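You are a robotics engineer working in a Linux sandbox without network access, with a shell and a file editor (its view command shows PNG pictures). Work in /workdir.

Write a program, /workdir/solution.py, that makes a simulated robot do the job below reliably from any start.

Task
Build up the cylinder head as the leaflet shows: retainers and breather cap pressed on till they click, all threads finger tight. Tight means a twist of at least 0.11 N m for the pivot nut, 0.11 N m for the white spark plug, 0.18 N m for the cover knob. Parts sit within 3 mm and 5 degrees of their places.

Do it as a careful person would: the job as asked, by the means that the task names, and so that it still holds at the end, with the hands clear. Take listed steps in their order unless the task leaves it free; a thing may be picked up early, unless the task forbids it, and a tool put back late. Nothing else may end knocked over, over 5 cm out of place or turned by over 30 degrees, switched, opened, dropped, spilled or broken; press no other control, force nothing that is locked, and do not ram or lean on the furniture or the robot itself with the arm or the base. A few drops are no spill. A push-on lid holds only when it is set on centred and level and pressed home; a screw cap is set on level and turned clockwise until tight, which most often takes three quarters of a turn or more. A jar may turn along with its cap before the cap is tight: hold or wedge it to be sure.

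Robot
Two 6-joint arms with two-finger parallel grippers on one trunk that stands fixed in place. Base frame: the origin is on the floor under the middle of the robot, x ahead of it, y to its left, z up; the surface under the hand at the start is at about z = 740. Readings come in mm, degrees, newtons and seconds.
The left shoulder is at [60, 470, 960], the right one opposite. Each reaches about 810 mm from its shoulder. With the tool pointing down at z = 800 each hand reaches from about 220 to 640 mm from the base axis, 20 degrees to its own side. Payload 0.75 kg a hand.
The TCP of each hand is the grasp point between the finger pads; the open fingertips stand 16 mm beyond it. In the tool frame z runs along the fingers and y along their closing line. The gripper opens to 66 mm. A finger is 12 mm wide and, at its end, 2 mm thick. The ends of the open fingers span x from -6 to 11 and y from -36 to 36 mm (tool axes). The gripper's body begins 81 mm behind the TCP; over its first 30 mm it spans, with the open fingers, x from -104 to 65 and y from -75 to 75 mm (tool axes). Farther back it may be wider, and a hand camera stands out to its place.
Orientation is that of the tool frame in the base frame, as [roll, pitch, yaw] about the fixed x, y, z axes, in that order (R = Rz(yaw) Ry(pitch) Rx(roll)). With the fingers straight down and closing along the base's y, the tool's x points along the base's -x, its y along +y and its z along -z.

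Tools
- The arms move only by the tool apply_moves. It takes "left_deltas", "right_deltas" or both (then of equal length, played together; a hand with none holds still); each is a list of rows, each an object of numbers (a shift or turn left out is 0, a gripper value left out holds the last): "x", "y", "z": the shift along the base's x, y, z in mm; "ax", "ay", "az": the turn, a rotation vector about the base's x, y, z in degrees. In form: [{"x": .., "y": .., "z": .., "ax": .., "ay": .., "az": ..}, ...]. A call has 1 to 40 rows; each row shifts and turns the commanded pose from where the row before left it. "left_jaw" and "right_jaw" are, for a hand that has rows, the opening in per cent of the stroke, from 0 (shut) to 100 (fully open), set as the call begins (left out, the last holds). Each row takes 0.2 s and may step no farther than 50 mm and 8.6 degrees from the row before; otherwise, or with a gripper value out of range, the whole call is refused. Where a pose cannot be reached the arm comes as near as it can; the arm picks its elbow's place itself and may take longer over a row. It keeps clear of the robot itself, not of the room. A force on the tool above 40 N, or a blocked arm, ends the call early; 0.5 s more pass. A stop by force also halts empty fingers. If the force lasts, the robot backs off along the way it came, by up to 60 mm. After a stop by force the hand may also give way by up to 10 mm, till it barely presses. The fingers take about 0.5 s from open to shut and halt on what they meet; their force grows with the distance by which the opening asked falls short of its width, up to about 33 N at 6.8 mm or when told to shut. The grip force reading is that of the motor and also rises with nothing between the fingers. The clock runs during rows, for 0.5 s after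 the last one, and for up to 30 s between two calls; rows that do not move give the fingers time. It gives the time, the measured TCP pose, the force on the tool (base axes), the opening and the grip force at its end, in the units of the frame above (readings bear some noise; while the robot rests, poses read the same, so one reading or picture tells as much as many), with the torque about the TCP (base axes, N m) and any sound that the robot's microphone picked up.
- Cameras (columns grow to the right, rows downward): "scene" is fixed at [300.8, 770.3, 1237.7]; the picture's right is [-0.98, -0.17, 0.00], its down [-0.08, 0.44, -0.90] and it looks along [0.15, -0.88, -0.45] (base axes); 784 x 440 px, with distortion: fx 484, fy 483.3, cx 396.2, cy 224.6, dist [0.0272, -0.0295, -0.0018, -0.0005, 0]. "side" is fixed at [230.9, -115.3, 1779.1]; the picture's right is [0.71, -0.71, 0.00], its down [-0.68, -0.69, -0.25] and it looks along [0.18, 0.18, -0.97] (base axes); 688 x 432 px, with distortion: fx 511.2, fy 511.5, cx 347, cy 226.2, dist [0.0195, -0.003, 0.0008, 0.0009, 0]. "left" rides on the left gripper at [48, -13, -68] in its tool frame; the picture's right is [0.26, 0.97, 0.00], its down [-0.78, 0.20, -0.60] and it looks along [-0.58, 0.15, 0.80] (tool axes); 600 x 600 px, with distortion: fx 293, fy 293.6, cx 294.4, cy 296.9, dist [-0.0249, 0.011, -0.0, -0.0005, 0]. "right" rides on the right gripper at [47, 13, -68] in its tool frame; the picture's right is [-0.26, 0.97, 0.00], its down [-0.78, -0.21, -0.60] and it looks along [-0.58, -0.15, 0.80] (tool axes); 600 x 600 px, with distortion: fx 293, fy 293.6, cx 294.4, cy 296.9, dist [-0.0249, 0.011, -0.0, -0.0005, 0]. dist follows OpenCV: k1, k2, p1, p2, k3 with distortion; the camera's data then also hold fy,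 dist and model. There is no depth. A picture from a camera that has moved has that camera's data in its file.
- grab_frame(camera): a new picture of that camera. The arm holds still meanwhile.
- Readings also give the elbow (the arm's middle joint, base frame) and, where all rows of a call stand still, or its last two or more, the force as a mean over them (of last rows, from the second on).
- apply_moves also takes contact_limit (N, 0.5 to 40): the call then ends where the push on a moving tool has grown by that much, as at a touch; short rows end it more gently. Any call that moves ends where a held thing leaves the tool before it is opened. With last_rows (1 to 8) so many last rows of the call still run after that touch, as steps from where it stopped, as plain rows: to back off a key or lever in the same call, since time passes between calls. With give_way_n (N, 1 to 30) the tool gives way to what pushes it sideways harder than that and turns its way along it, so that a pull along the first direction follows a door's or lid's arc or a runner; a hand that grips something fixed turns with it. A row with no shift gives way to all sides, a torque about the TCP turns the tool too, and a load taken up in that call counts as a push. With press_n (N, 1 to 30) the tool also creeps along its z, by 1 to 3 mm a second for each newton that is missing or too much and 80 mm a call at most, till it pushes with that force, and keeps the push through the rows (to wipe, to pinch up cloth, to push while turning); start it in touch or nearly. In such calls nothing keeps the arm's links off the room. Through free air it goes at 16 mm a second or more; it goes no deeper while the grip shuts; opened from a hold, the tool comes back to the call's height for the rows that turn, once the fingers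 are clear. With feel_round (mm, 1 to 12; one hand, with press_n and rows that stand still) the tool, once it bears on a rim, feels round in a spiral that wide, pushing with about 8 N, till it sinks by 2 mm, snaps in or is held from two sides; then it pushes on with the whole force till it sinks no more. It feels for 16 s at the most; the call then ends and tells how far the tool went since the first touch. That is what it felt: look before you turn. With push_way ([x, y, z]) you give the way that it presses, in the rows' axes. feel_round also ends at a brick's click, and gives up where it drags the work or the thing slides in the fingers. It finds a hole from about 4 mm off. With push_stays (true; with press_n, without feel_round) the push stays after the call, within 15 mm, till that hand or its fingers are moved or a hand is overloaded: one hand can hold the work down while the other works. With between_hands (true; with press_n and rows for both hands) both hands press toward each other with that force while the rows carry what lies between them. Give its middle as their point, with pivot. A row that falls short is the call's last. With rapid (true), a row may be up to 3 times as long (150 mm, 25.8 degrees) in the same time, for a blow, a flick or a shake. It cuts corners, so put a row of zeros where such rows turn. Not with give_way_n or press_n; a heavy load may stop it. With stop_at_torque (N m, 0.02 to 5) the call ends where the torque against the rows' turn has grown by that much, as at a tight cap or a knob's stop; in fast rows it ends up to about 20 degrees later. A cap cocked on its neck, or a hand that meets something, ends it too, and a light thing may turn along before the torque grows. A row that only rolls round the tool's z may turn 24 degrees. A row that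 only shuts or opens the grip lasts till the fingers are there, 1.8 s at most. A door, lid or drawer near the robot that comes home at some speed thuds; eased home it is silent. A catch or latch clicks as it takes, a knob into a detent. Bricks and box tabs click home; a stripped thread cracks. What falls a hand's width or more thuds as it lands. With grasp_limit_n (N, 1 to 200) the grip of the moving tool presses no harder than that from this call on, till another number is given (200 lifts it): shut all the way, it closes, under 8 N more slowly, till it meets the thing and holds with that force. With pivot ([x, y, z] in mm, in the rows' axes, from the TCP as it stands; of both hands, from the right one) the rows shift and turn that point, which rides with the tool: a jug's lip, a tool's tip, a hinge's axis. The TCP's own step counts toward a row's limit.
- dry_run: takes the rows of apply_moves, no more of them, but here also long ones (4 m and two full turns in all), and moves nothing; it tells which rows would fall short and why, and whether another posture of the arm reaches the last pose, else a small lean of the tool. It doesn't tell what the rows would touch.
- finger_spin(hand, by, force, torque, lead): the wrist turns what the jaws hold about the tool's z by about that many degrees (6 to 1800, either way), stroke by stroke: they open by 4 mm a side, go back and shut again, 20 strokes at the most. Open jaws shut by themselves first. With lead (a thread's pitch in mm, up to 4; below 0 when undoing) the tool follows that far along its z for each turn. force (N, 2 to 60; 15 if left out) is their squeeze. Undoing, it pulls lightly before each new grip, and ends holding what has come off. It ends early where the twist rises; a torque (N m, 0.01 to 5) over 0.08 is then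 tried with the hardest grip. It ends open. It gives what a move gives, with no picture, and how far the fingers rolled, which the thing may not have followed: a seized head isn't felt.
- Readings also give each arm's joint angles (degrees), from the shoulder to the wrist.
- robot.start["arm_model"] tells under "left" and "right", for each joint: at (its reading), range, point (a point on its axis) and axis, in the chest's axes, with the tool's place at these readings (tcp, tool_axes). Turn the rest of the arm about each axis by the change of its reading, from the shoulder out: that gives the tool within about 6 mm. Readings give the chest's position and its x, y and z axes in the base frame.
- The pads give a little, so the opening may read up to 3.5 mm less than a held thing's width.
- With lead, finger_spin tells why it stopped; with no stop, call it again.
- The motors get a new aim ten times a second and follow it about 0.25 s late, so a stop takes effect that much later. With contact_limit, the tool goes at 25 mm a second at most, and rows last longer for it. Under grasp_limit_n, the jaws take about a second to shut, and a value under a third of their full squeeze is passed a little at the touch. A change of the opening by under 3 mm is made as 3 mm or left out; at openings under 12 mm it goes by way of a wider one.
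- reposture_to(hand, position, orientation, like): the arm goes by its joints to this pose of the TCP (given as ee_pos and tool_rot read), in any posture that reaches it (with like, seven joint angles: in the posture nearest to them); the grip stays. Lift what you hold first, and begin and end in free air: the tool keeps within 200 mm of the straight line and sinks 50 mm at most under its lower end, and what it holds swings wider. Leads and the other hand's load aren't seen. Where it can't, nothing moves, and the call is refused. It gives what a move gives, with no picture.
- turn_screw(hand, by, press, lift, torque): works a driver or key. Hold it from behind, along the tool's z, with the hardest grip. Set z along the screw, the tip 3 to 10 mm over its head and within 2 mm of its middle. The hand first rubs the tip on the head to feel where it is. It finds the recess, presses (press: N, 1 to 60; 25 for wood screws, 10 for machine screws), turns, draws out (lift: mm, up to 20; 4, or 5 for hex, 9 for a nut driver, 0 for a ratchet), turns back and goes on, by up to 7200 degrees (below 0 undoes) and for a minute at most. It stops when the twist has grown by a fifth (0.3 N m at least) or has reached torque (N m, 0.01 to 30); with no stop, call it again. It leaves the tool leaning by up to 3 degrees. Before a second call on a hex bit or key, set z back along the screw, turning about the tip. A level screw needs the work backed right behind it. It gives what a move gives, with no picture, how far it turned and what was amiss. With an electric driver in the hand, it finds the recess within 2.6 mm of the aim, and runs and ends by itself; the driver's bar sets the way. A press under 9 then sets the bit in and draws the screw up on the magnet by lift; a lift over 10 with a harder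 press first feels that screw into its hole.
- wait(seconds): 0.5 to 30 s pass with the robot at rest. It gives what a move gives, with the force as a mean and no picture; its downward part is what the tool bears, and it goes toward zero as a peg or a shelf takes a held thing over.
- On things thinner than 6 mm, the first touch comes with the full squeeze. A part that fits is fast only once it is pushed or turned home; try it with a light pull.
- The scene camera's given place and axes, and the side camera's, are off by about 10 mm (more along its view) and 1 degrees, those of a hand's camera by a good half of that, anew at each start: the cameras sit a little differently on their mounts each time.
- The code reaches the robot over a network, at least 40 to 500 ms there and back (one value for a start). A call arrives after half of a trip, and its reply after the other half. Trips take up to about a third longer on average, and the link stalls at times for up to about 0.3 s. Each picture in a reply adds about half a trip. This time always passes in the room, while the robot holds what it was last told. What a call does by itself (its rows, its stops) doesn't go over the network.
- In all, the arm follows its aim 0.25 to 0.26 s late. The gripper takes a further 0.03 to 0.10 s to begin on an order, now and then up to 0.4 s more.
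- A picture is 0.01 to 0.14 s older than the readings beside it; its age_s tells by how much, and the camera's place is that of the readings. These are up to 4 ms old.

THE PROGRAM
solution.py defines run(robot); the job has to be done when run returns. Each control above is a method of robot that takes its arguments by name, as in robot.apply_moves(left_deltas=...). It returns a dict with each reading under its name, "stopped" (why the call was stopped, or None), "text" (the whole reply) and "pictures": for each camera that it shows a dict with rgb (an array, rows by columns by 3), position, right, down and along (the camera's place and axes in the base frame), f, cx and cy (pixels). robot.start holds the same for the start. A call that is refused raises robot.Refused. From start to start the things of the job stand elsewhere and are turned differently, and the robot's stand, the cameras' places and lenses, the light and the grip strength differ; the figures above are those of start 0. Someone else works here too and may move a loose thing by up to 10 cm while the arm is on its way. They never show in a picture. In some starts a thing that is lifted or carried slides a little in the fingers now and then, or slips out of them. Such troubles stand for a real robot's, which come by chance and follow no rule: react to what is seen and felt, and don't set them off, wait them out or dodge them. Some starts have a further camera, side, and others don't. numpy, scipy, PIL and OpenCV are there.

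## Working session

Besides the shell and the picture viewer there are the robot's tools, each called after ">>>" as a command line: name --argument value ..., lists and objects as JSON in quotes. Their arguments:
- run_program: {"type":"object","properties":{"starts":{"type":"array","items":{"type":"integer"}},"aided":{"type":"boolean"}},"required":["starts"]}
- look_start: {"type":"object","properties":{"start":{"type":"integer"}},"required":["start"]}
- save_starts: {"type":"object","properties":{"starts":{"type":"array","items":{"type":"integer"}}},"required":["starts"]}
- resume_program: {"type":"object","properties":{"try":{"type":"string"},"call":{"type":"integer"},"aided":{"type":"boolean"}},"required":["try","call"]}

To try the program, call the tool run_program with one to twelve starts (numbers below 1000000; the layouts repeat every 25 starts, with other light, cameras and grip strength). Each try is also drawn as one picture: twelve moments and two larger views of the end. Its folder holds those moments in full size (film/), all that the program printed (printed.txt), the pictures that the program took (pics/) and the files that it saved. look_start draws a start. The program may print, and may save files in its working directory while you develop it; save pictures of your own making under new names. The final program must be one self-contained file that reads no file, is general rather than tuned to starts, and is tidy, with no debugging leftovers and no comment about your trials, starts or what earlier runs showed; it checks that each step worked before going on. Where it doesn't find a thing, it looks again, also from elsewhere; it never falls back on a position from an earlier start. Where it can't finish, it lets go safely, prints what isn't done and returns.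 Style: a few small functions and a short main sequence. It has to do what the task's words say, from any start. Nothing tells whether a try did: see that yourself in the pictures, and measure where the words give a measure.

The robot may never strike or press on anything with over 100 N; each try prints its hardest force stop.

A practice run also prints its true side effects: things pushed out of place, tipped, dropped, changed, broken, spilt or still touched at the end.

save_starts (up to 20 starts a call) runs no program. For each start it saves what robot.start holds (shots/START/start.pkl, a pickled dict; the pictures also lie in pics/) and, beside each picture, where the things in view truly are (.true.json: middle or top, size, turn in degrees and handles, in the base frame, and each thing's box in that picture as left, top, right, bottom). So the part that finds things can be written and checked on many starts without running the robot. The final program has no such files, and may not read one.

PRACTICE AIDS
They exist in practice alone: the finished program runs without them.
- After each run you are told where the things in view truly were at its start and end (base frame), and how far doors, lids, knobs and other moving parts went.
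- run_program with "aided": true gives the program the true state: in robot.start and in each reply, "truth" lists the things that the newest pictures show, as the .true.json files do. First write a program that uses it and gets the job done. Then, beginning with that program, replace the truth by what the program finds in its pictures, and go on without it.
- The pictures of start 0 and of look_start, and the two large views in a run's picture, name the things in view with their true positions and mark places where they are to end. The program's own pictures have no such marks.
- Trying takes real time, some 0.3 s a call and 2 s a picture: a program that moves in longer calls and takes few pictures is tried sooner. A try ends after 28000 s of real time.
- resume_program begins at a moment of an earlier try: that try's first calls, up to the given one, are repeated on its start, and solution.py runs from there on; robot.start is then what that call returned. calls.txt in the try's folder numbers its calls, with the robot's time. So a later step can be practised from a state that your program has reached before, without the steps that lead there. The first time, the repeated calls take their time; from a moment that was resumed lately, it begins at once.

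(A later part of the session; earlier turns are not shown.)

```bash
cd /workdir; cut -c1-230 runs/022_start26/log.txt
```

```text
24 survey
24     spring [-113.7   71.1    0.2] tilt 0.0 yaw 29 0.51
24     spring [-72.4 158.2  -0.2] tilt 0.0 yaw 32 0.46
24     retainer [-107.1  -27.6   -0.3] tilt 0.0 yaw 99 0.47
24     retainer [ 17.  112.1  -0.3] tilt 0.0 yaw 57 0.44
24     arm [ 24.  181.6  -0.2] tilt 0.0 yaw 71 0.54
24     arm [119.8 124.3  -1.2] tilt 4.3 yaw -67 0.38
24     nut [-39.3 326.4  -0.2] tilt 0.0 yaw -133 0.37
24     nut [-97.2 368.8   4.8] tilt 153.2 yaw 121 0.28
24     plug [ 90.5 -90.4   9.3] tilt 88.2 yaw -52 0.47
24     gasket [ -75.5 -165.6    9.2] tilt 0.0 yaw 180 0.41
24     cover [  48.2 -314.2   -1.1] tilt 0.1 yaw -108 0.48
24     knob [132.6 -42.2  -9.3] tilt 70.5 yaw 77 0.21
24     cap [ -12.6 -110.     9.8] tilt 91.0 yaw -12 0.42
24 == plug#10 placed=False t=41 real=125 cpu=46
24  plan plug right cost 26 lean -72 w 11.5 gap 18 final True tilt 16
26  confirm [ 89.6 -90.6  10.2] tilt 87.1 yaw -51 0.38 |true [  59. -114.   11.] err [-0.3 -0.3  1.1] yaw 38 tilt 90
26  plan plug right cost 23 lean -72 w 11.5 gap 24 final True tilt 15
28   near 0.84 miss [-1.4  2.9 -0.9] |true [  59. -114.   11.] err [-0.4 -0.2  0.8] yaw 38 tilt 90
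30   near 0.80 miss [1.6 1.4 1.1] |true [  59. -114.   11.] err [-0.1 -0.1  0.6] yaw 38 tilt 90
32   near 0.82 miss [-0.5 -1.2 -3.1] |true [  59. -114.   11.] err [ 0.4  0.  -0.1] yaw 38 tilt 90
34   near 0.82 miss [ 0.2 -1.3 -1.4] |true [  59. -114.   11.] err [ 0.5  0.1 -0.3] yaw 38 tilt 90
36   near 0.78 miss [ 0.2 -1.6 -0.8] |true [  59. -114.   11.] err [ 0.4  0.1 -0.3] yaw 38 tilt 90
39   gauge 0.74  [ 88.5 -91.   46. ] tilt 88.3 yaw 62 dhold [ 1.3 -1.1 -0.5] [-1.2 -1.8  0.3] gap 11.0 |true [  57. -114.   47.] err [ 0.1 -0.1  0.2] yaw 37 tilt 90
41   gauge 0.76  [-52.  -1. 112.] tilt 1.4 yaw -60 dhold [ 1.7 -0.7 -0.9] [-0.6 -2.3  0.1] gap 11.0 |true [-53.   0. 152.] err [ 0.1 -0.6 -1. ] yaw -61 tilt 3
43   gauge 0.71  [-54.5  -1.4  97.6] tilt 1.2 yaw -59 dhold [ 1.8 -0.9 -1.1] [-0.9 -2.7  0.3] gap 11.0 |true [-54.   0. 138.] err [-0.2 -0.7 -1.4] yaw -60 tilt 2
45   gauge 0.69  [-54.3  -0.4  99.6] tilt 0.2 yaw -59 dhold [ 1.7 -0.7 -0.7] [-0.8 -2.2  0.2] gap 11.0 |true [-54.   0. 139.] err [-0.3 -0.5 -0.4] yaw -60 tilt 1
47   gauge 0.69  [-54.3  -0.2 100.6] tilt 0.2 yaw -59 dhold [ 1.7 -0.7 -0.8] [-0.7 -2.4  0.1] gap 11.0 |true [-54.   0. 140.] err [-0.1 -0.2 -0.4] yaw -60 tilt 1
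49   gauge 0.72  [-53.6  -1.5  86.6] tilt 0.8 yaw -60 dhold [ 0.8 -0.9  1.1] [-1.3 -0.3 -1.1] gap 11.0 |true [-54.   0. 124.] err [ 0.9 -1.7  1.6] yaw -63 tilt 0
53  inspect 0.81 False [-54.8   0.3  80. ] tilt 1.8 yaw -63 |true [-54.   0. 124.] err [-1.5  1.3 -5. ] yaw -63 tilt 0
53 !! SETBACK plug the spark plug does not sit right F [6.2, 3.0, -4.6] T [-0.06, -0.22, -0.08] gap 16.8  
55 == plug#10 placed=False t=114 real=251 cpu=62
55  plan plug right cost 3 lean 0 w 11.5 gap 24 final True tilt 2
57  confirm [-51.    1.   82.1] tilt 4.1 yaw -57 0.38 |true [-54.   0. 124.] err [ 0.3  0.4 -3. ] yaw -63 tilt 0
57  plan plug right cost 1 lean 0 w 11.5 gap 24 final True tilt 4
59   near 0.74 miss [-0.3 -0.5  1.3] |true [-54.   0. 124.] err [ 0.2 -0.1 -2.8] yaw -63 tilt 0
61   near 0.53 miss [ 0.6  0.4 -2.2] |true [-54.   0. 124.] err [ 0.6 -0.3 -3.3] yaw -63 tilt 0
63   near 0.62 miss [-0.1 -1.1 -2. ] |true [-54.   0. 124.] err [ 0.6 -0.8 -3.3] yaw -63 tilt 0
65   near 0.60 miss [-2.3  2.  -1.7] |true [-54.   0. 124.] err [ 0.8 -0.6 -3.3] yaw -63 tilt 0
67   near 0.65 miss [ 0.8 -0.4  1.1] |true [-54.   0. 124.] err [ 0.5 -0.5 -2.7] yaw -63 tilt 0
70   gauge 0.73  [-55.7  -3.2 117.6] tilt 1.5 yaw -2 dhold [-0.2  0.  -0.7] [0.2 1.5 2.1] gap 11.3 |true [-56.  -3. 157.] err [-0.5  0.3 -0.4] yaw -62 tilt 1
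72   gauge 0.74  [-56.4  -2.7 114.6] tilt 0.1 yaw 0 dhold [-0.2  0.3 -0.8] [0.5 1.5 2. ] gap 11.3 |true [-56.  -3. 154.] err [-0.3  0.3 -0.4] yaw -59 tilt 1
74   gauge 0.73  [-55.1  -0.4 103. ] tilt 0.6 yaw 0 dhold [-0.3  0.2 -1. ] [0.5 1.7 2.2] gap 11.3 |true [-55.  -1. 143.] err [ 0.3  0.6 -1. ] yaw -60 tilt 1
76   gauge 0.73  [-54.1  -0.8 102. ] tilt 0.2 yaw 0 dhold [-0.3  0.2 -0.9] [0.5 1.7 2.7] gap 11.3 |true [-54.  -1. 142.] err [ 0.1  0.1 -1. ] yaw -60 tilt 1
78   gauge 0.77  [-56.3  -0.6 100.6] tilt 0.4 yaw -0 dhold [-0.2  0.2 -0.7] [0.4 1.4 2.4] gap 11.3 |true [-56.  -1. 140.] err [-0.1  0.3 -0.4] yaw -60 tilt 1
80   gauge 0.70  [-54.2  -0.1 100.4] tilt 0.4 yaw 0 dhold [-0.2  0.2 -1.1] [0.5 1.7 2.3] gap 11.3 |true [-54.  -1. 141.] err [-0.1  0.7 -1.6] yaw -59 tilt 1
82   gauge 0.70  [-53.6  -0.7  91.8] tilt 1.8 yaw -0 dhold [0.7 0.  0.6] [-0.1 -0.6  2. ] gap 11.3 |true [-54.  -1. 130.] err [-0.7  0.7  0.8] yaw -59 tilt 1
86  inspect 0.81 False [-54.7  -0.5  83.1] tilt 1.2 yaw -3 |true [-54.   0. 124.] err [ 0.2 -0.4 -1.9] yaw -60 tilt 0
86 !! SETBACK plug the spark plug does not sit right F [-0.1, -0.4, -4.2] T [0.11, -0.05, -0.07] gap 17.4  
87 == plug#10 placed=False t=151 real=328 cpu=72
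87  plan plug right cost 1 lean 0 w 11.5 gap 24 final True tilt 1
89  confirm [-55.2  -0.5  83. ] tilt 1.4 yaw -4 0.38 |true [-54.   0. 124.] err [-0.3 -0.4 -2. ] yaw -60 tilt 0
89  plan plug right cost 1 lean 0 w 11.5 gap 24 final True tilt 1
91   near 0.78 miss [0.5 0.5 0.6] |true [-54.   0. 124.] err [-0.3  0.1 -1.1] yaw -60 tilt 0
93   near 0.69 miss [-0.2 -0.7  0.2] |true [-54.   0. 124.] err [-0.3 -0.1 -0.7] yaw -60 tilt 0
96   gauge 0.74 SLID [-53.8  -1.1 117.4] tilt 1.2 yaw -0 dhold [0. 0. 0.] [0. 0. 0.] gap 11.0 |true [-55.  -1. 158.] err [ 0.5 -0.  -1.6] yaw -60 tilt 1
98   gauge 0.72  [-53.9  -3.3 117.6] tilt 0.1 yaw 0 dhold [-0.1  0.   0.4] [-0.  -0.2  0.3] gap 11.0 |true [-54.  -4. 158.] err [ 0.   0.8 -1.4] yaw -59 tilt 1
100   gauge 0.63  [-52.6   0.9 103.1] tilt 0.6 yaw 1 dhold [-0.1  0.1  0.3] [ 0.1 -0.   0.9] gap 11.0 |true [-52.   0. 143.] err [-0.3  0.7 -0.9] yaw -60 tilt 1
102   gauge 0.70  [-56.6  -1.5 102.6] tilt 1.6 yaw 0 dhold [-0.1  0.3  0.1] [0.1 0.2 1.3] gap 11.0 |true [-56.  -2. 143.] err [ 0.5  0.7 -1.4] yaw -60 tilt 2
104   gauge 0.65  [-53.8  -0.1 102.7] tilt 1.0 yaw -1 dhold [-0.1  0.3  0.2] [0.1 0.1 0.6] gap 11.0 |true [-53.   0. 143.] err [-0.1 -0.1 -1.3] yaw -61 tilt 2
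106   gauge 0.71  [-53.3  -0.8  88. ] tilt 0.6 yaw -0 dhold [0.6 0.3 0.9] [ 0.4 -1.2  0.5] gap 11.0 |true [-53.  -1. 128.] err [-0.   0.5 -1. ] yaw -60 tilt 2
109  inspect 0.79 True [-54.8   0.5  90.3] tilt 1.2 yaw 2 |true [-54.   0. 124.] err [-1.6  0.6  5.3] yaw -60 tilt 0
109 == plug#10 placed=True t=174 real=383 cpu=81
109  stroke right 240 lean 0 [  43.    26.6   86.3    1.5   66.6 -111.1] [ 42.3  26.4  86.7   1.5  66.4 128.2]
120   twist [-54.4  -1.9 121.6] roll 128.2 F [5.6, 2.6, 0.1] T [0.17, 0.09, 0.11] gap 19.7  
124   twist [-54.5   1.  120.9] roll 127.6 F [7.3, 6.2, 0.1] T [-0.01, -0.14, 0.11] gap 19.7  
138   twist [-54.7  -1.1 119.9] roll 127.5 F [5.7, 4.3, -0.8] T [-0.11, 0.08, 0.21] gap 19.7  
142   twist [-54.8  -0.5 120.2] roll 127.7 F [0.2, -0.6, 0.8] T [0.07, -0.09, 0.15] gap 19.7  
146   stop [-53.7  -0.8 120.3] roll 13.4 F [0.9, 1.3, 1.6] T [0.01, 0.19, 0.16] gap 20.0 stopped in row 29 (right hand): the torque grew by the amount asked; the commanded pose is now the measured one  stopped in row 29 (right han
148  tight [-54.2   0.   87.8] tilt 0.0 yaw 0 |true [-54.   1. 120.] err [-0.2 -1.   6.8] yaw 61 tilt 0
148 == gasket#11 placed=False t=320 real=667 cpu=86
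148  plan gasket right cost 4 lean 0 w 9 gap 21 final True tilt 0
150  confirm [ -75.1 -166.     9.1] tilt 0.0 yaw 180 0.40 |true [ -75. -166.   10.] err [-0.1 -0.   1.1] yaw 0 tilt 0
150  plan gasket right cost 4 lean 0 w 9 gap 21 final True tilt 0
152  confirm [ -75.8 -166.     9.1] tilt 0.0 yaw -180 0.39 |true [ -75. -166.   10.] err [-0.8 -0.   1.1] yaw 0 tilt 0
152  plan gasket right cost 3 lean 0 w 9 gap 21 final True tilt 0
154   near 0.78 miss [ 0.1 -1.8 -7.9] |true [ -75. -166.   10.] err [-0.7 -0.1  0.8] yaw 0 tilt 0
156   near 0.70 miss [-2.5 -1.  -7.1] |true [ -75. -166.   10.] err [-0.2 -0.2  0.3] yaw 0 tilt 0
158   near 0.73 miss [-2.8 -1.1 -3.9] |true [ -75. -166.   10.] err [-0.  -0.1  0.2] yaw 0 tilt 0
160   near 0.68 miss [-2.2 -0.9 -3.5] |true [ -75. -166.   10.] err [-0.2 -0.1  0.1] yaw 0 tilt 0
162   near 0.68 miss [-2.  -0.8 -3.3] |true [ -75. -166.   10.] err [-0.2 -0.1  0.1] yaw 0 tilt 0
165 !! SETBACK gasket stopped in row 3 (right hand): the held thing left the tool; the commanded pose is now the measured one F [-2.8, -0.4, -0.8] T [0.03, -0.07, 0.01] gap 0.0 stopped in row 3 (right hand): the held thing left th
167 == gasket#11 placed=False t=352 real=717 cpu=98
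173 search
173     gasket [ -78.  -161.6    9. ] tilt 0.0 yaw -178 0.47
173 == gasket#11 placed=False t=360 real=734 cpu=104
173  plan gasket right cost 4 lean 0 w 9 gap 21 final True tilt 0
175  confirm [ -77.5 -161.6    8.6] tilt 0.0 yaw -178 0.40 |true [ -77. -162.   10.] err [-0.5  0.4  0.6] yaw 2 tilt 0
175  plan gasket right cost 3 lean 0 w 9 gap 21 final True tilt 0
177   near 0.76 miss [ 1.8 -0.4  3.3] |true [ -77. -162.   10.] err [-0.2  0.  -0.6] yaw 2 tilt 0
179   near 0.67 miss [2.9 0.1 0.5] |true [ -77. -162.   10.] err [-0.  -0.  -1.2] yaw 2 tilt 0
181   near 0.68 miss [-0.2 -0.9  0.3] |true [ -77. -162.   10.] err [ 0.3 -0.1 -1.4] yaw 2 tilt 0
184   gauge 0.80  [ -74.2 -160.7   46.1] tilt 1.0 yaw -179 dhold [-2.3 -0.2 -1.5] [-0.3  1.  -0.8] gap 7.8 |true [ -76. -161.   51.] err [ 1.8  0.3 -2.9] yaw 1 tilt 0
186   gauge 0.72  [ 13.1  -3.6 175.3] tilt 0.4 yaw -180 dhold [-0.8 -0.6 -0.1] [-0.6  1.  -1. ] gap 7.8 |true [ 13.  -4. 178.] err [ 0.1  0.4 -0.7] yaw 0 tilt 1
188   gauge 0.70  [ 17.6  -1.3 157.9] tilt 2.8 yaw -180 dhold [-1.5 -0.3 -1.3] [ 0.3  3.4 -0.8] gap 7.8 |true [ 17.  -1. 162.] err [ 0.5 -0.3 -2.1] yaw 0 tilt 1
190   gauge 0.72  [ 16.3  -1.7 154.8] tilt 1.4 yaw -180 dhold [-1.1 -0.3 -1.2] [-0.7  2.4 -0.6] gap 7.8 |true [ 16.  -2. 159.] err [ 0.3  0.3 -2.2] yaw -1 tilt 4
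192   gauge 0.77  [ 20.7  -2.9 156.6] tilt 4.8 yaw 179 dhold [-1.4 -0.6  1.6] [-0.5 -2.1 -1. ] gap 7.8 |true [ 20.  -3. 158.] err [0.9 0.1 0.6] yaw -2 tilt 3
194   gauge 0.75  [ 18.7  -0.9 151.6] tilt 1.2 yaw 180 dhold [-0.9 -0.6  0.9] [-0.4 -0.5 -1.3] gap 7.8 |true [ 19.  -1. 154.] err [-0.3  0.1 -0.4] yaw 0 tilt 2
196   gauge 0.69  [ 18.9  -0.3 151.6] tilt 4.7 yaw -180 dhold [-1.3 -0.3 -1.4] [-0.2  3.  -0.9] gap 7.8 |true [ 18.   0. 156.] err [ 0.8 -0.2 -2.4] yaw -1 tilt 2
198   gauge 0.74 SLID [ 18.7  -0.3 163.5] tilt 6.8 yaw 179 dhold [-0.  0.  0.] [0. 0. 0.] gap 7.8 |true [ 18.  -1. 163.] err [0.9 0.7 2.5] yaw -1 tilt 3
200   gauge 0.90 SLID [ 17.1  -2.4 106.1] tilt 1.2 yaw 179 dhold [ 0. -0.  0.] [0. 0. 0.] gap 7.8 |true [ 19.  -2. 114.] err [-1.9 -0.4 -5.9] yaw 0 tilt 4
202   gauge 0.80 SLID [ 20.    1.5 121.1] tilt 3.6 yaw -180 dhold [ 0. -0.  0.] [0. 0. 0.] gap 7.8 |true [ 20.   0. 123.] err [-0.1  1.5  0.1] yaw 0 tilt 5
204   gauge 0.80  [ 17.3   1.2 117.2] tilt 0.4 yaw 180 dhold [0.1 0.1 0. ] [-0.1 -0.  -0.1] gap 7.8 |true [ 17.   0. 119.] err [0.3 1.2 0.2] yaw 0 tilt 1
206   gauge 0.69  [ 18.4  -0.2 116.3] tilt 1.6 yaw -180 dhold [ 0.1  0.4 -0.7] [-0.7  1.   0.3] gap 7.8 |true [ 18.  -1. 119.] err [ 0.4  0.8 -0.7] yaw 0 tilt 2
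208   gauge 0.70  [ 17.6  -0.6 117. ] tilt 1.1 yaw 180 dhold [ 0.2  0.3 -0.7] [-0.7  0.9  0.2] gap 7.8 |true [ 18.  -1. 119.] err [-0.5  0.4  0. ] yaw -1 tilt 1
210   gauge 0.78  [ 17.7   1.2 119.2] tilt 0.8 yaw 180 dhold [-0.1 -0.2  0.5] [ 0.1 -0.9 -0.2] gap 7.8 |true [ 17.   0. 120.] err [0.7 1.2 1.2] yaw 0 tilt 1
212   gauge 0.90  [ 17.4   0.4 106.9] tilt 0.5 yaw 180 dhold [0.  0.1 0. ] [-0.2 -0.1 -0.1] gap 7.8 |true [ 17.   0. 109.] err [ 0.4  0.4 -0.1] yaw 0 tilt 2
216  inspect 0.81 True [18.5 -0.2 99.3] tilt 0.6 yaw 179 |true [ 18.   0. 100.] err [ 0.6 -0.2  1.3] yaw 0 tilt 0
216 == gasket#11 placed=True t=417 real=868 cpu=123
216 == cover#12 placed=False t=417 real=868 cpu=123
216  plan cover right cost 3 lean 0 w 35 gap 47 final True tilt 0
218  confirm [  47.8 -314.2   -0.1] tilt 0.6 yaw -108 0.39 |true [  48. -314.   33.] err [ 0.1 -0.  -0.6] yaw -108 tilt 0
218  plan cover right cost 3 lean 0 w 35 gap 47 final True tilt 1
220   near 0.88 miss [ 0.4 -1.  -0.2] |true [  48. -314.   33.] err [ 0.7 -0.3 -0.9] yaw -108 tilt 0
222   near 0.83 miss [-1.8 -0.3 -1.9] |true [  48. -314.   33.] err [ 0.6 -0.3 -1. ] yaw -108 tilt 0
224   near 0.83 miss [-0.9 -0.1 -0.4] |true [  48. -314.   33.] err [ 0.4 -0.2 -0.9] yaw -108 tilt 0
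227   gauge 0.85  [  44.7 -314.5   32.1] tilt 1.6 yaw -108 dhold [ 0.2  0.5 -0. ] [0.3 0.5 0.2] gap 35.4 |true [  45. -314.   65.] err [ 0.6 -0.6 -0.4] yaw -108 tilt 1
229   gauge 0.86 SLID [ 14.6  -1.4 160.3] tilt 1.8 yaw -1 dhold [-0. -0.  0.] [0. 0. 0.] gap 35.4 |true [ 16.  -2. 193.] err [-0.6  1.3 -0.2] yaw 0 tilt 2
231   gauge 0.86  [ 16.   -1.6 152.3] tilt 2.3 yaw 0 dhold [-0. -0. -0.] [0. 0. 0.] gap 35.4 |true [ 18.  -2. 185.] err [-1.   1.3 -0.2] yaw 0 tilt 2
233   gauge 0.86  [ 16.8  -0.8 151.1] tilt 1.7 yaw -0 dhold [ 0.   0.  -0.1] [ 0.1 -0.   0. ] gap 35.4 |true [ 18.  -1. 184.] err [-0.5  0.9 -0.5] yaw 0 tilt 2
235   gauge 0.87  [ 17.2  -0.2 152.8] tilt 1.2 yaw -0 dhold [ 0.  0. -0.] [ 0.  -0.   0.1] gap 35.4 |true [ 18.  -1. 185.] err [-0.3  1.3  0.3] yaw 0 tilt 1
237   gauge 0.87  [ 17.9  -0.2 155.7] tilt 0.9 yaw 0 dhold [-0.1 -0.  -0. ] [-0.   0.1  0. ] gap 35.4 |true [ 19.  -1. 188.] err [-0.8  1.2  0.2] yaw 0 tilt 1
239   gauge 0.88  [ 17.2  -0.2 107.9] tilt 0.6 yaw 0 dhold [ 0.   0.  -0.1] [ 0. -0.  0.] gap 35.4 |true [ 18.  -1. 141.] err [-0.6  1.  -0.6] yaw 0 tilt 1
241   gauge 0.86  [ 18.    0.5 106.4] tilt 0.5 yaw -0 dhold [-0.3 -0.  -0. ] [0.  0.3 0.1] gap 35.4 |true [ 19.   0. 139.] err [-0.8  0.6 -0.1] yaw 0 tilt 0
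243   gauge 0.88  [ 17.5  -0.1 108.4] tilt 0.2 yaw 0 dhold [-0.   0.1 -0. ] [0.1 0.  0. ] gap 35.4 |true [ 18.  -1. 141.] err [-0.5  1.  -0.1] yaw 0 tilt 0
245   gauge 0.87  [ 17.7  -0.1 102.5] tilt 0.1 yaw 0 dhold [ 0.4  0.5 -0. ] [ 0.5 -0.4 -0.1] gap 35.4 |true [ 18.  -1. 135.] err [-0.3  0.9 -0. ] yaw 0 tilt 0
249  inspect 0.90 True [ 17.5  -0.4 102.2] tilt 0.5 yaw 0 |true [ 18.  -1. 135.] err [-0.6  0.9 -0.3] yaw 0 tilt 0
249 == cover#12 placed=True t=464 real=993 cpu=140
249 == knob#13 placed=False t=464 real=993 cpu=140
249  plan knob right cost 11 lean 27 w 26 gap 38 final True tilt 45
251  confirm [136.5 -43.1 -10. ] tilt 69.9 yaw 74 0.35 |true [126. -78.   5.] err [ 0.9  0.5 -2. ] yaw 86 tilt 71
251  plan knob right cost 10 lean 27 w 26 gap 38 final True tilt 44
253   near 0.84 miss [-1.   1.1 -6. ] |true [126. -78.   5.] err [ 0.8  0.7 -2.1] yaw 86 tilt 71
255   near 0.81 miss [-0.4 -0.5 -3.2] |true [126. -78.   5.] err [ 1.   0.8 -1.9] yaw 86 tilt 71
257   near 0.82 miss [-0.9 -0.3 -2. ] |true [126. -78.   5.] err [ 1.   0.8 -1.7] yaw 86 tilt 71
259   near 0.82 miss [-0.6  0.2  0.2] |true [126. -78.   5.] err [ 1.1  0.8 -1.4] yaw 86 tilt 71
262   gauge 0.82  [135.2 -42.9  27.8] tilt 70.0 yaw -143 dhold [ 0.3 -1.1 -0.2] [-1.  -0.1  0.6] gap 25.8 |true [125. -78.  42.] err [ 1.2  0.6 -1.2] yaw 86 tilt 71
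264   gauge 0.75  [ 10.9  -3.4 183.6] tilt 2.2 yaw -15 dhold [-0.7 -2.1 -0.2] [-1.6  1.1  1.2] gap 25.8 |true [ 13.  -3. 221.] err [-0.6 -0.   0.6] yaw -149 tilt 2
266   gauge 0.72  [ 14.3  -1.7 168.5] tilt 1.1 yaw -15 dhold [-1.3 -1.9  0. ] [-1.5  1.3  1. ] gap 25.8 |true [ 15.  -2. 206.] err [-0.1 -0.   0.5] yaw -149 tilt 2
268   gauge 0.74  [ 14.6   0.6 169.2] tilt 2.0 yaw -16 dhold [-2.9 -1.8  0.3] [-1.3  2.3  0.8] gap 25.8 |true [ 17.  -1. 206.] err [-1.5  0.6  1.2] yaw -149 tilt 2
270   gauge 0.75  [ 19.1   0.7 169.8] tilt 1.0 yaw -15 dhold [-1.4 -1.9  0. ] [-1.4  1.4  0.8] gap 25.8 |true [ 20.   0. 207.] err [-0.9 -0.   0.8] yaw -148 tilt 1
272   gauge 0.75  [ 17.6   0.6 169.4] tilt 1.0 yaw -15 dhold [-1.5 -1.9  0. ] [-1.3  1.5  0.8] gap 25.8 |true [ 18.  -1. 207.] err [-0.2  1.   0.4] yaw -148 tilt 1
274   gauge 0.74  [ 15.6   1.9 169.3] tilt 2.3 yaw -15 dhold [-3.9 -1.5  0.6] [-1.1  2.9  0.7] gap 25.8 |true [ 19.   0. 206.] err [-2.4  0.8  1.3] yaw -148 tilt 2
276   gauge 0.75  [ 19.3   0.2 169.1] tilt 0.8 yaw -14 dhold [-1.5 -1.8  0. ] [-1.3  1.5  0.8] gap 25.8 |true [ 20.  -1. 206.] err [-0.7  0.6  1.1] yaw -148 tilt 1
278   gauge 0.79  [ 12.2   2.2 162. ] tilt 4.7 yaw -15 dhold [-7.5 -0.9  1.3] [-0.7  5.4  0.6] gap 25.8 |true [ 18.  -1. 198.] err [-2.9  1.9  1.9] yaw -148 tilt 2
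280   gauge 0.78  [ 13.2   3.8 116.8] tilt 3.6 yaw -15 dhold [-5.5  0.7  1.3] [ 0.5  3.  -0.4] gap 25.8 |true [ 18.   0. 154.] err [-3.1  2.1  0.7] yaw -149 tilt 0
284  inspect 0.85 True [ 18.6   0.  115.9] tilt 1.3 yaw -15 |true [ 18.  -1. 154.] err [-0.2  1.2 -0.2] yaw -149 tilt 0
284 == knob#13 placed=True t=516 real=1115 cpu=154
284  stroke right 240 lean 0 [  37.6   35.3   59.     1.4   85.5 -101.1] [ 37.   34.7  60.    1.4  85.1 138.3]
305   twist [ 17.8  -1.7 185.5] roll 137.5 F [11.3, 7.2, 1.8] T [-0.01, 0.2, 0.15] gap 25.5  
309   twist [ 17.2  -2.9 186. ] roll 137.3 F [9.5, 5.9, 2.5] T [0.09, 0.16, 0.16] gap 25.5  
314   twist [ 17.7  -1.2 185. ] roll 137.6 F [13.5, 7.8, 0.1] T [-0.01, 0.41, 0.11] gap 25.8  
318   twist [ 17.6  -0.7 184.3] roll 137.5 F [6.5, 3.3, 0.1] T [0.01, -0.05, 0.09] gap 25.5  
323   twist [ 17.6  -1.9 184.6] roll 137.7 F [5.3, 1.6, 0.6] T [-0.01, 0.2, 0.09] gap 25.5  
327   twist [ 17.7  -1.2 184.8] roll 137.5 F [13.3, 10.0, 1.4] T [-0.12, 0.33, 0.11] gap 25.8  
336   twist [ 17.8  -1.4 183. ] roll 137.8 F [11.0, 6.4, 3.7] T [-0.07, 0.44, 0.15] gap 25.5  
340   twist [ 18.1  -0.5 181.4] roll 137.9 F [10.4, 6.7, -1.0] T [0.02, 0.31, 0.14] gap 25.8  
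354   twist [ 17.9  -1.4 183.9] roll 137.8 F [5.7, 4.3, -0.1] T [0.08, -0.15, 0.11] gap 25.5  
357   stop [ 18.   -0.2 181.6] roll -52.8 F [1.9, 1.7, 0.9] T [0.0, -0.03, -0.27] gap 25.8 stopped in row 14 (right hand): the torque grew by the amount asked; the commanded pose is now the measured one  stopped in row 14 (right h
359  tight [ 18.    0.  110.3] tilt 0.0 yaw -15 |true [ 18.   0. 148.] err [0.  0.  0.3] yaw 96 tilt 0
359 == cap#14 placed=False t=796 real=1780 cpu=161
359  plan cap right cost 22 lean 54 w 17.5 gap 30 final True tilt 40
361 !! SETBACK cap the breather cap is not where it was F [-6.8, -1.9, 1.5] T [-0.04, 0.06, 0.08] gap 65.8  
363 == cap#14 placed=False t=810 real=1796 cpu=166
369 search
369     cap [  85.9 -115.4    7.4] tilt 87.0 yaw -172 0.46
369 == cap#14 placed=False t=818 real=1810 cpu=171
369  plan cap right cost 82 lean 81 w 17.5 gap 24 final True tilt 6
371  confirm [  85.2 -114.9    9.3] tilt 85.9 yaw -173 0.44 |true [  96. -114.   10.] err [1.1 0.5 0.1] yaw 7 tilt 90
371  plan cap right cost 34 lean -81 w 17.5 gap 24 final True tilt 16
373  confirm [  86.  -114.6    9.6] tilt 88.0 yaw -173 0.46 |true [  96. -114.   10.] err [1.9 0.9 0. ] yaw 7 tilt 90
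373  plan cap right cost 42 lean 81 w 17.5 gap 24 final True tilt 7
376  confirm [  85.2 -114.9    9.4] tilt 86.1 yaw -173 0.41 |true [  96. -114.   10.] err [1.1 0.6 0.2] yaw 7 tilt 90
376  plan cap right cost 39 lean 81 w 17.5 gap 24 final True tilt 5
378   near 0.85 miss [ 0.1 -1.4  1.5] |true [  96. -114.   10.] err [1.  0.7 0.3] yaw 7 tilt 90
380   near 0.88 miss [-1.6 -0.3 -2.4] |true [  96. -114.   10.] err [ 1.1  0.7 -0.4] yaw 7 tilt 90
382   near 0.90 miss [ 0.  -1.  -1.5] |true [  96. -114.   10.] err [ 1.1  0.7 -0.6] yaw 7 tilt 90
384   near 0.90 miss [ 0.2 -1.  -1. ] |true [  96. -114.   10.] err [ 1.2  0.6 -0.7] yaw 7 tilt 90
387   gauge 0.84  [  84.2 -115.5   44.8] tilt 88.6 yaw -15 dhold [-0.7 -0.1  0.5] [ 0.3  1.9 -0.2] gap 16.5 |true [  95. -115.   46.] err [ 1.1  1.  -0.9] yaw 7 tilt 90
389   weak look right None
389   gauge 0.92  [ 45.1   1.1 179.5] tilt 1.0 yaw 120 dhold [ 0.1  0.2 -0.8] [ 1.1  0.6 -0.1] gap 16.5 |true [ 44.   0. 193.] err [ 1.3  1.1 -1.5] yaw 154 tilt 3
391   gauge 0.90  [ 46.4  -1.2 166.5] tilt 1.6 yaw 120 dhold [-0.6  0.  -1.1] [ 0.5  0.7 -0.2] gap 16.5 |true [ 45.  -1. 180.] err [ 1.1  0.  -1.5] yaw 154 tilt 5
393   gauge 0.89  [ 46.1  -0.6 170.5] tilt 1.2 yaw 120 dhold [-0.1  0.1 -0.8] [ 0.7  1.  -0.1] gap 16.5 |true [ 45.  -1. 184.] err [ 1.1  0.7 -1.5] yaw 154 tilt 4
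395   gauge 1.00  [ 46.8   0.4 157.1] tilt 1.9 yaw 121 dhold [ 1.1 -0.1 -0.5] [-0.6 -3.   0.1] gap 16.5 |true [ 46.   0. 170.] err [ 0.9  0.  -0.9] yaw 154 tilt 1
399   weak look right None
399  inspect 0.98 False [ 48.   -1.9 156.6] tilt 0.2 yaw 121 |true [ 46.   0. 170.] err [ 2.  -1.9 -1.4] yaw 154 tilt 0
399 !! SETBACK cap the breather cap does not sit right F [-0.5, -0.4, -5.1] T [-0.09, -0.14, -0.07] gap 22.6  
401 == cap#14 placed=False t=902 real=1948 cpu=207
401  plan cap right cost 9 lean 9 w 17.5 gap 30 final True tilt 9
403  confirm [ 46.7   0.4 157.7] tilt 1.5 yaw 120 0.41 |true [ 46.   0. 170.] err [ 0.4  0.4 -0.3] yaw 154 tilt 0
403  plan cap right cost 4 lean 9 w 17.5 gap 30 final True tilt 11
405   near 0.85 miss [-0.9  2.3  4.9] |true [ 46.   0. 170.] err [0.2 1.2 0.9] yaw 154 tilt 0
407   near 0.88 miss [ 0.6 -0.   0.8] |true [ 46.   0. 170.] err [-0.   1.5  1.5] yaw 154 tilt 0
410   gauge 0.88  [ 45.5   2.3 196.7] tilt 2.8 yaw -15 dhold [0.9 0.1 0.1] [-0.3 -1.4  0.1] gap 16.5 |true [ 45.   1. 207.] err [-0.   1.   1.7] yaw 154 tilt 1
412   gauge 0.91  [ 44.4  -0.4 186.5] tilt 1.6 yaw -15 dhold [ 1.3 -0.   0.2] [-0.7 -2.8  0.2] gap 16.5 |true [ 44.  -1. 197.] err [0.1 0.7 1.5] yaw 155 tilt 2
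414   gauge 0.89  [ 46.4   1.1 170.2] tilt 0.6 yaw -15 dhold [ 1.3 -0.2 -0.1] [-0.8 -2.3  0.4] gap 16.5 |true [ 46.   0. 181.] err [0.4 1.  1.2] yaw 155 tilt 4
416   gauge 0.90  [ 45.2   0.  168.3] tilt 0.9 yaw -15 dhold [ 1.3 -0.1 -0.1] [-0.6 -2.3  0.3] gap 16.5 |true [ 45.  -1. 179.] err [0.4 0.9 1.3] yaw 154 tilt 4
418   gauge 0.85  [ 45.5   0.6 166. ] tilt 1.6 yaw -15 dhold [ 0.9 -0.1 -0. ] [-0.5 -1.4  0.2] gap 16.5 |true [ 45.   0. 177.] err [0.8 0.4 1. ] yaw 154 tilt 4
420   gauge 0.89  [ 46.2  -0.  169.1] tilt 0.5 yaw -15 dhold [ 1.3 -0.1 -0.1] [-0.7 -2.3  0.3] gap 16.5 |true [ 46.  -1. 180.] err [0.3 0.9 1.1] yaw 154 tilt 3
422   gauge 0.89  [ 44.2  -0.4 167.5] tilt 1.5 yaw -14 dhold [ 1.  -0.2  0. ] [-0.9 -1.8  0.4] gap 16.5 |true [ 44.  -1. 178.] err [0.5 0.6 1.5] yaw 155 tilt 4
422   caught [ 44.1  -0.3 182.9] roll 48.4 F [-6.7, -4.2, 6.4] T [-0.1, 0.04, -0.07] gap 16.5  
424   gauge 0.90  [ 42.5  -1.7 169.3] tilt 2.0 yaw -14 dhold [ 1.  -0.1  0.1] [-0.5 -1.8  0.3] gap 16.5 |true [ 43.  -3. 180.] err [-0.1  1.3  1.3] yaw 155 tilt 4
426   gauge 0.91  [ 45.2  -0.2 167.8] tilt 0.7 yaw -15 dhold [ 1.3 -0.1 -0. ] [-0.5 -2.3  0.2] gap 16.5 |true [ 45.  -1. 179.] err [0.4 0.7 0.8] yaw 154 tilt 4
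428   gauge 0.89  [ 45.6  -1.1 168.3] tilt 0.4 yaw -15 dhold [ 1.3 -0.1  0. ] [-0.5 -2.4  0.3] gap 16.5 |true [ 45.  -2. 179.] err [0.6 0.9 1.3] yaw 154 tilt 4
430   gauge 0.89  [ 45.5   0.3 168.3] tilt 0.7 yaw -15 dhold [ 1.3 -0.1 -0. ] [-0.6 -2.4  0.2] gap 16.5 |true [ 45.  -1. 179.] err [0.6 1.1 1.3] yaw 154 tilt 4
432   gauge 0.86  [ 45.6   1.2 164.6] tilt 2.2 yaw -15 dhold [ 0.6 -0.1  0.1] [-0.4 -1.   0.2] gap 16.5 |true [ 46.   0. 174.] err [0.1 1.  2.5] yaw 154 tilt 4
436  inspect 0.80 True [ 45.4   2.1 161.9] tilt 0.7 yaw -15 |true [ 46.   1. 171.] err [-0.7  1.1  2.9] yaw 154 tilt 0
436 == cap#14 placed=True t=941 real=2026 cpu=216
449   press [ 45.2  -3.4 187.8] roll 64.0 F [8.7, 5.6, 15.8] T [-0.13, 0.08, -0.02] gap 0.0   12
450   press [ 44.9  -3.5 187.6] roll 63.9 F [-4.3, -3.9, 13.9] T [0.03, -0.17, -0.1] gap 0.0   17
451   press [ 45.9  -3.2 187.3] roll 63.9 F [3.1, 1.0, 22.6] T [-0.14, 0.05, -0.06] gap 0.0  snap 22
454 END t=963 real=2059 not done: ['spring', 'spring', 'retainer', 'retainer', 'rod', 'rod', 'arm', 'arm', 'nut', 'nut']
```

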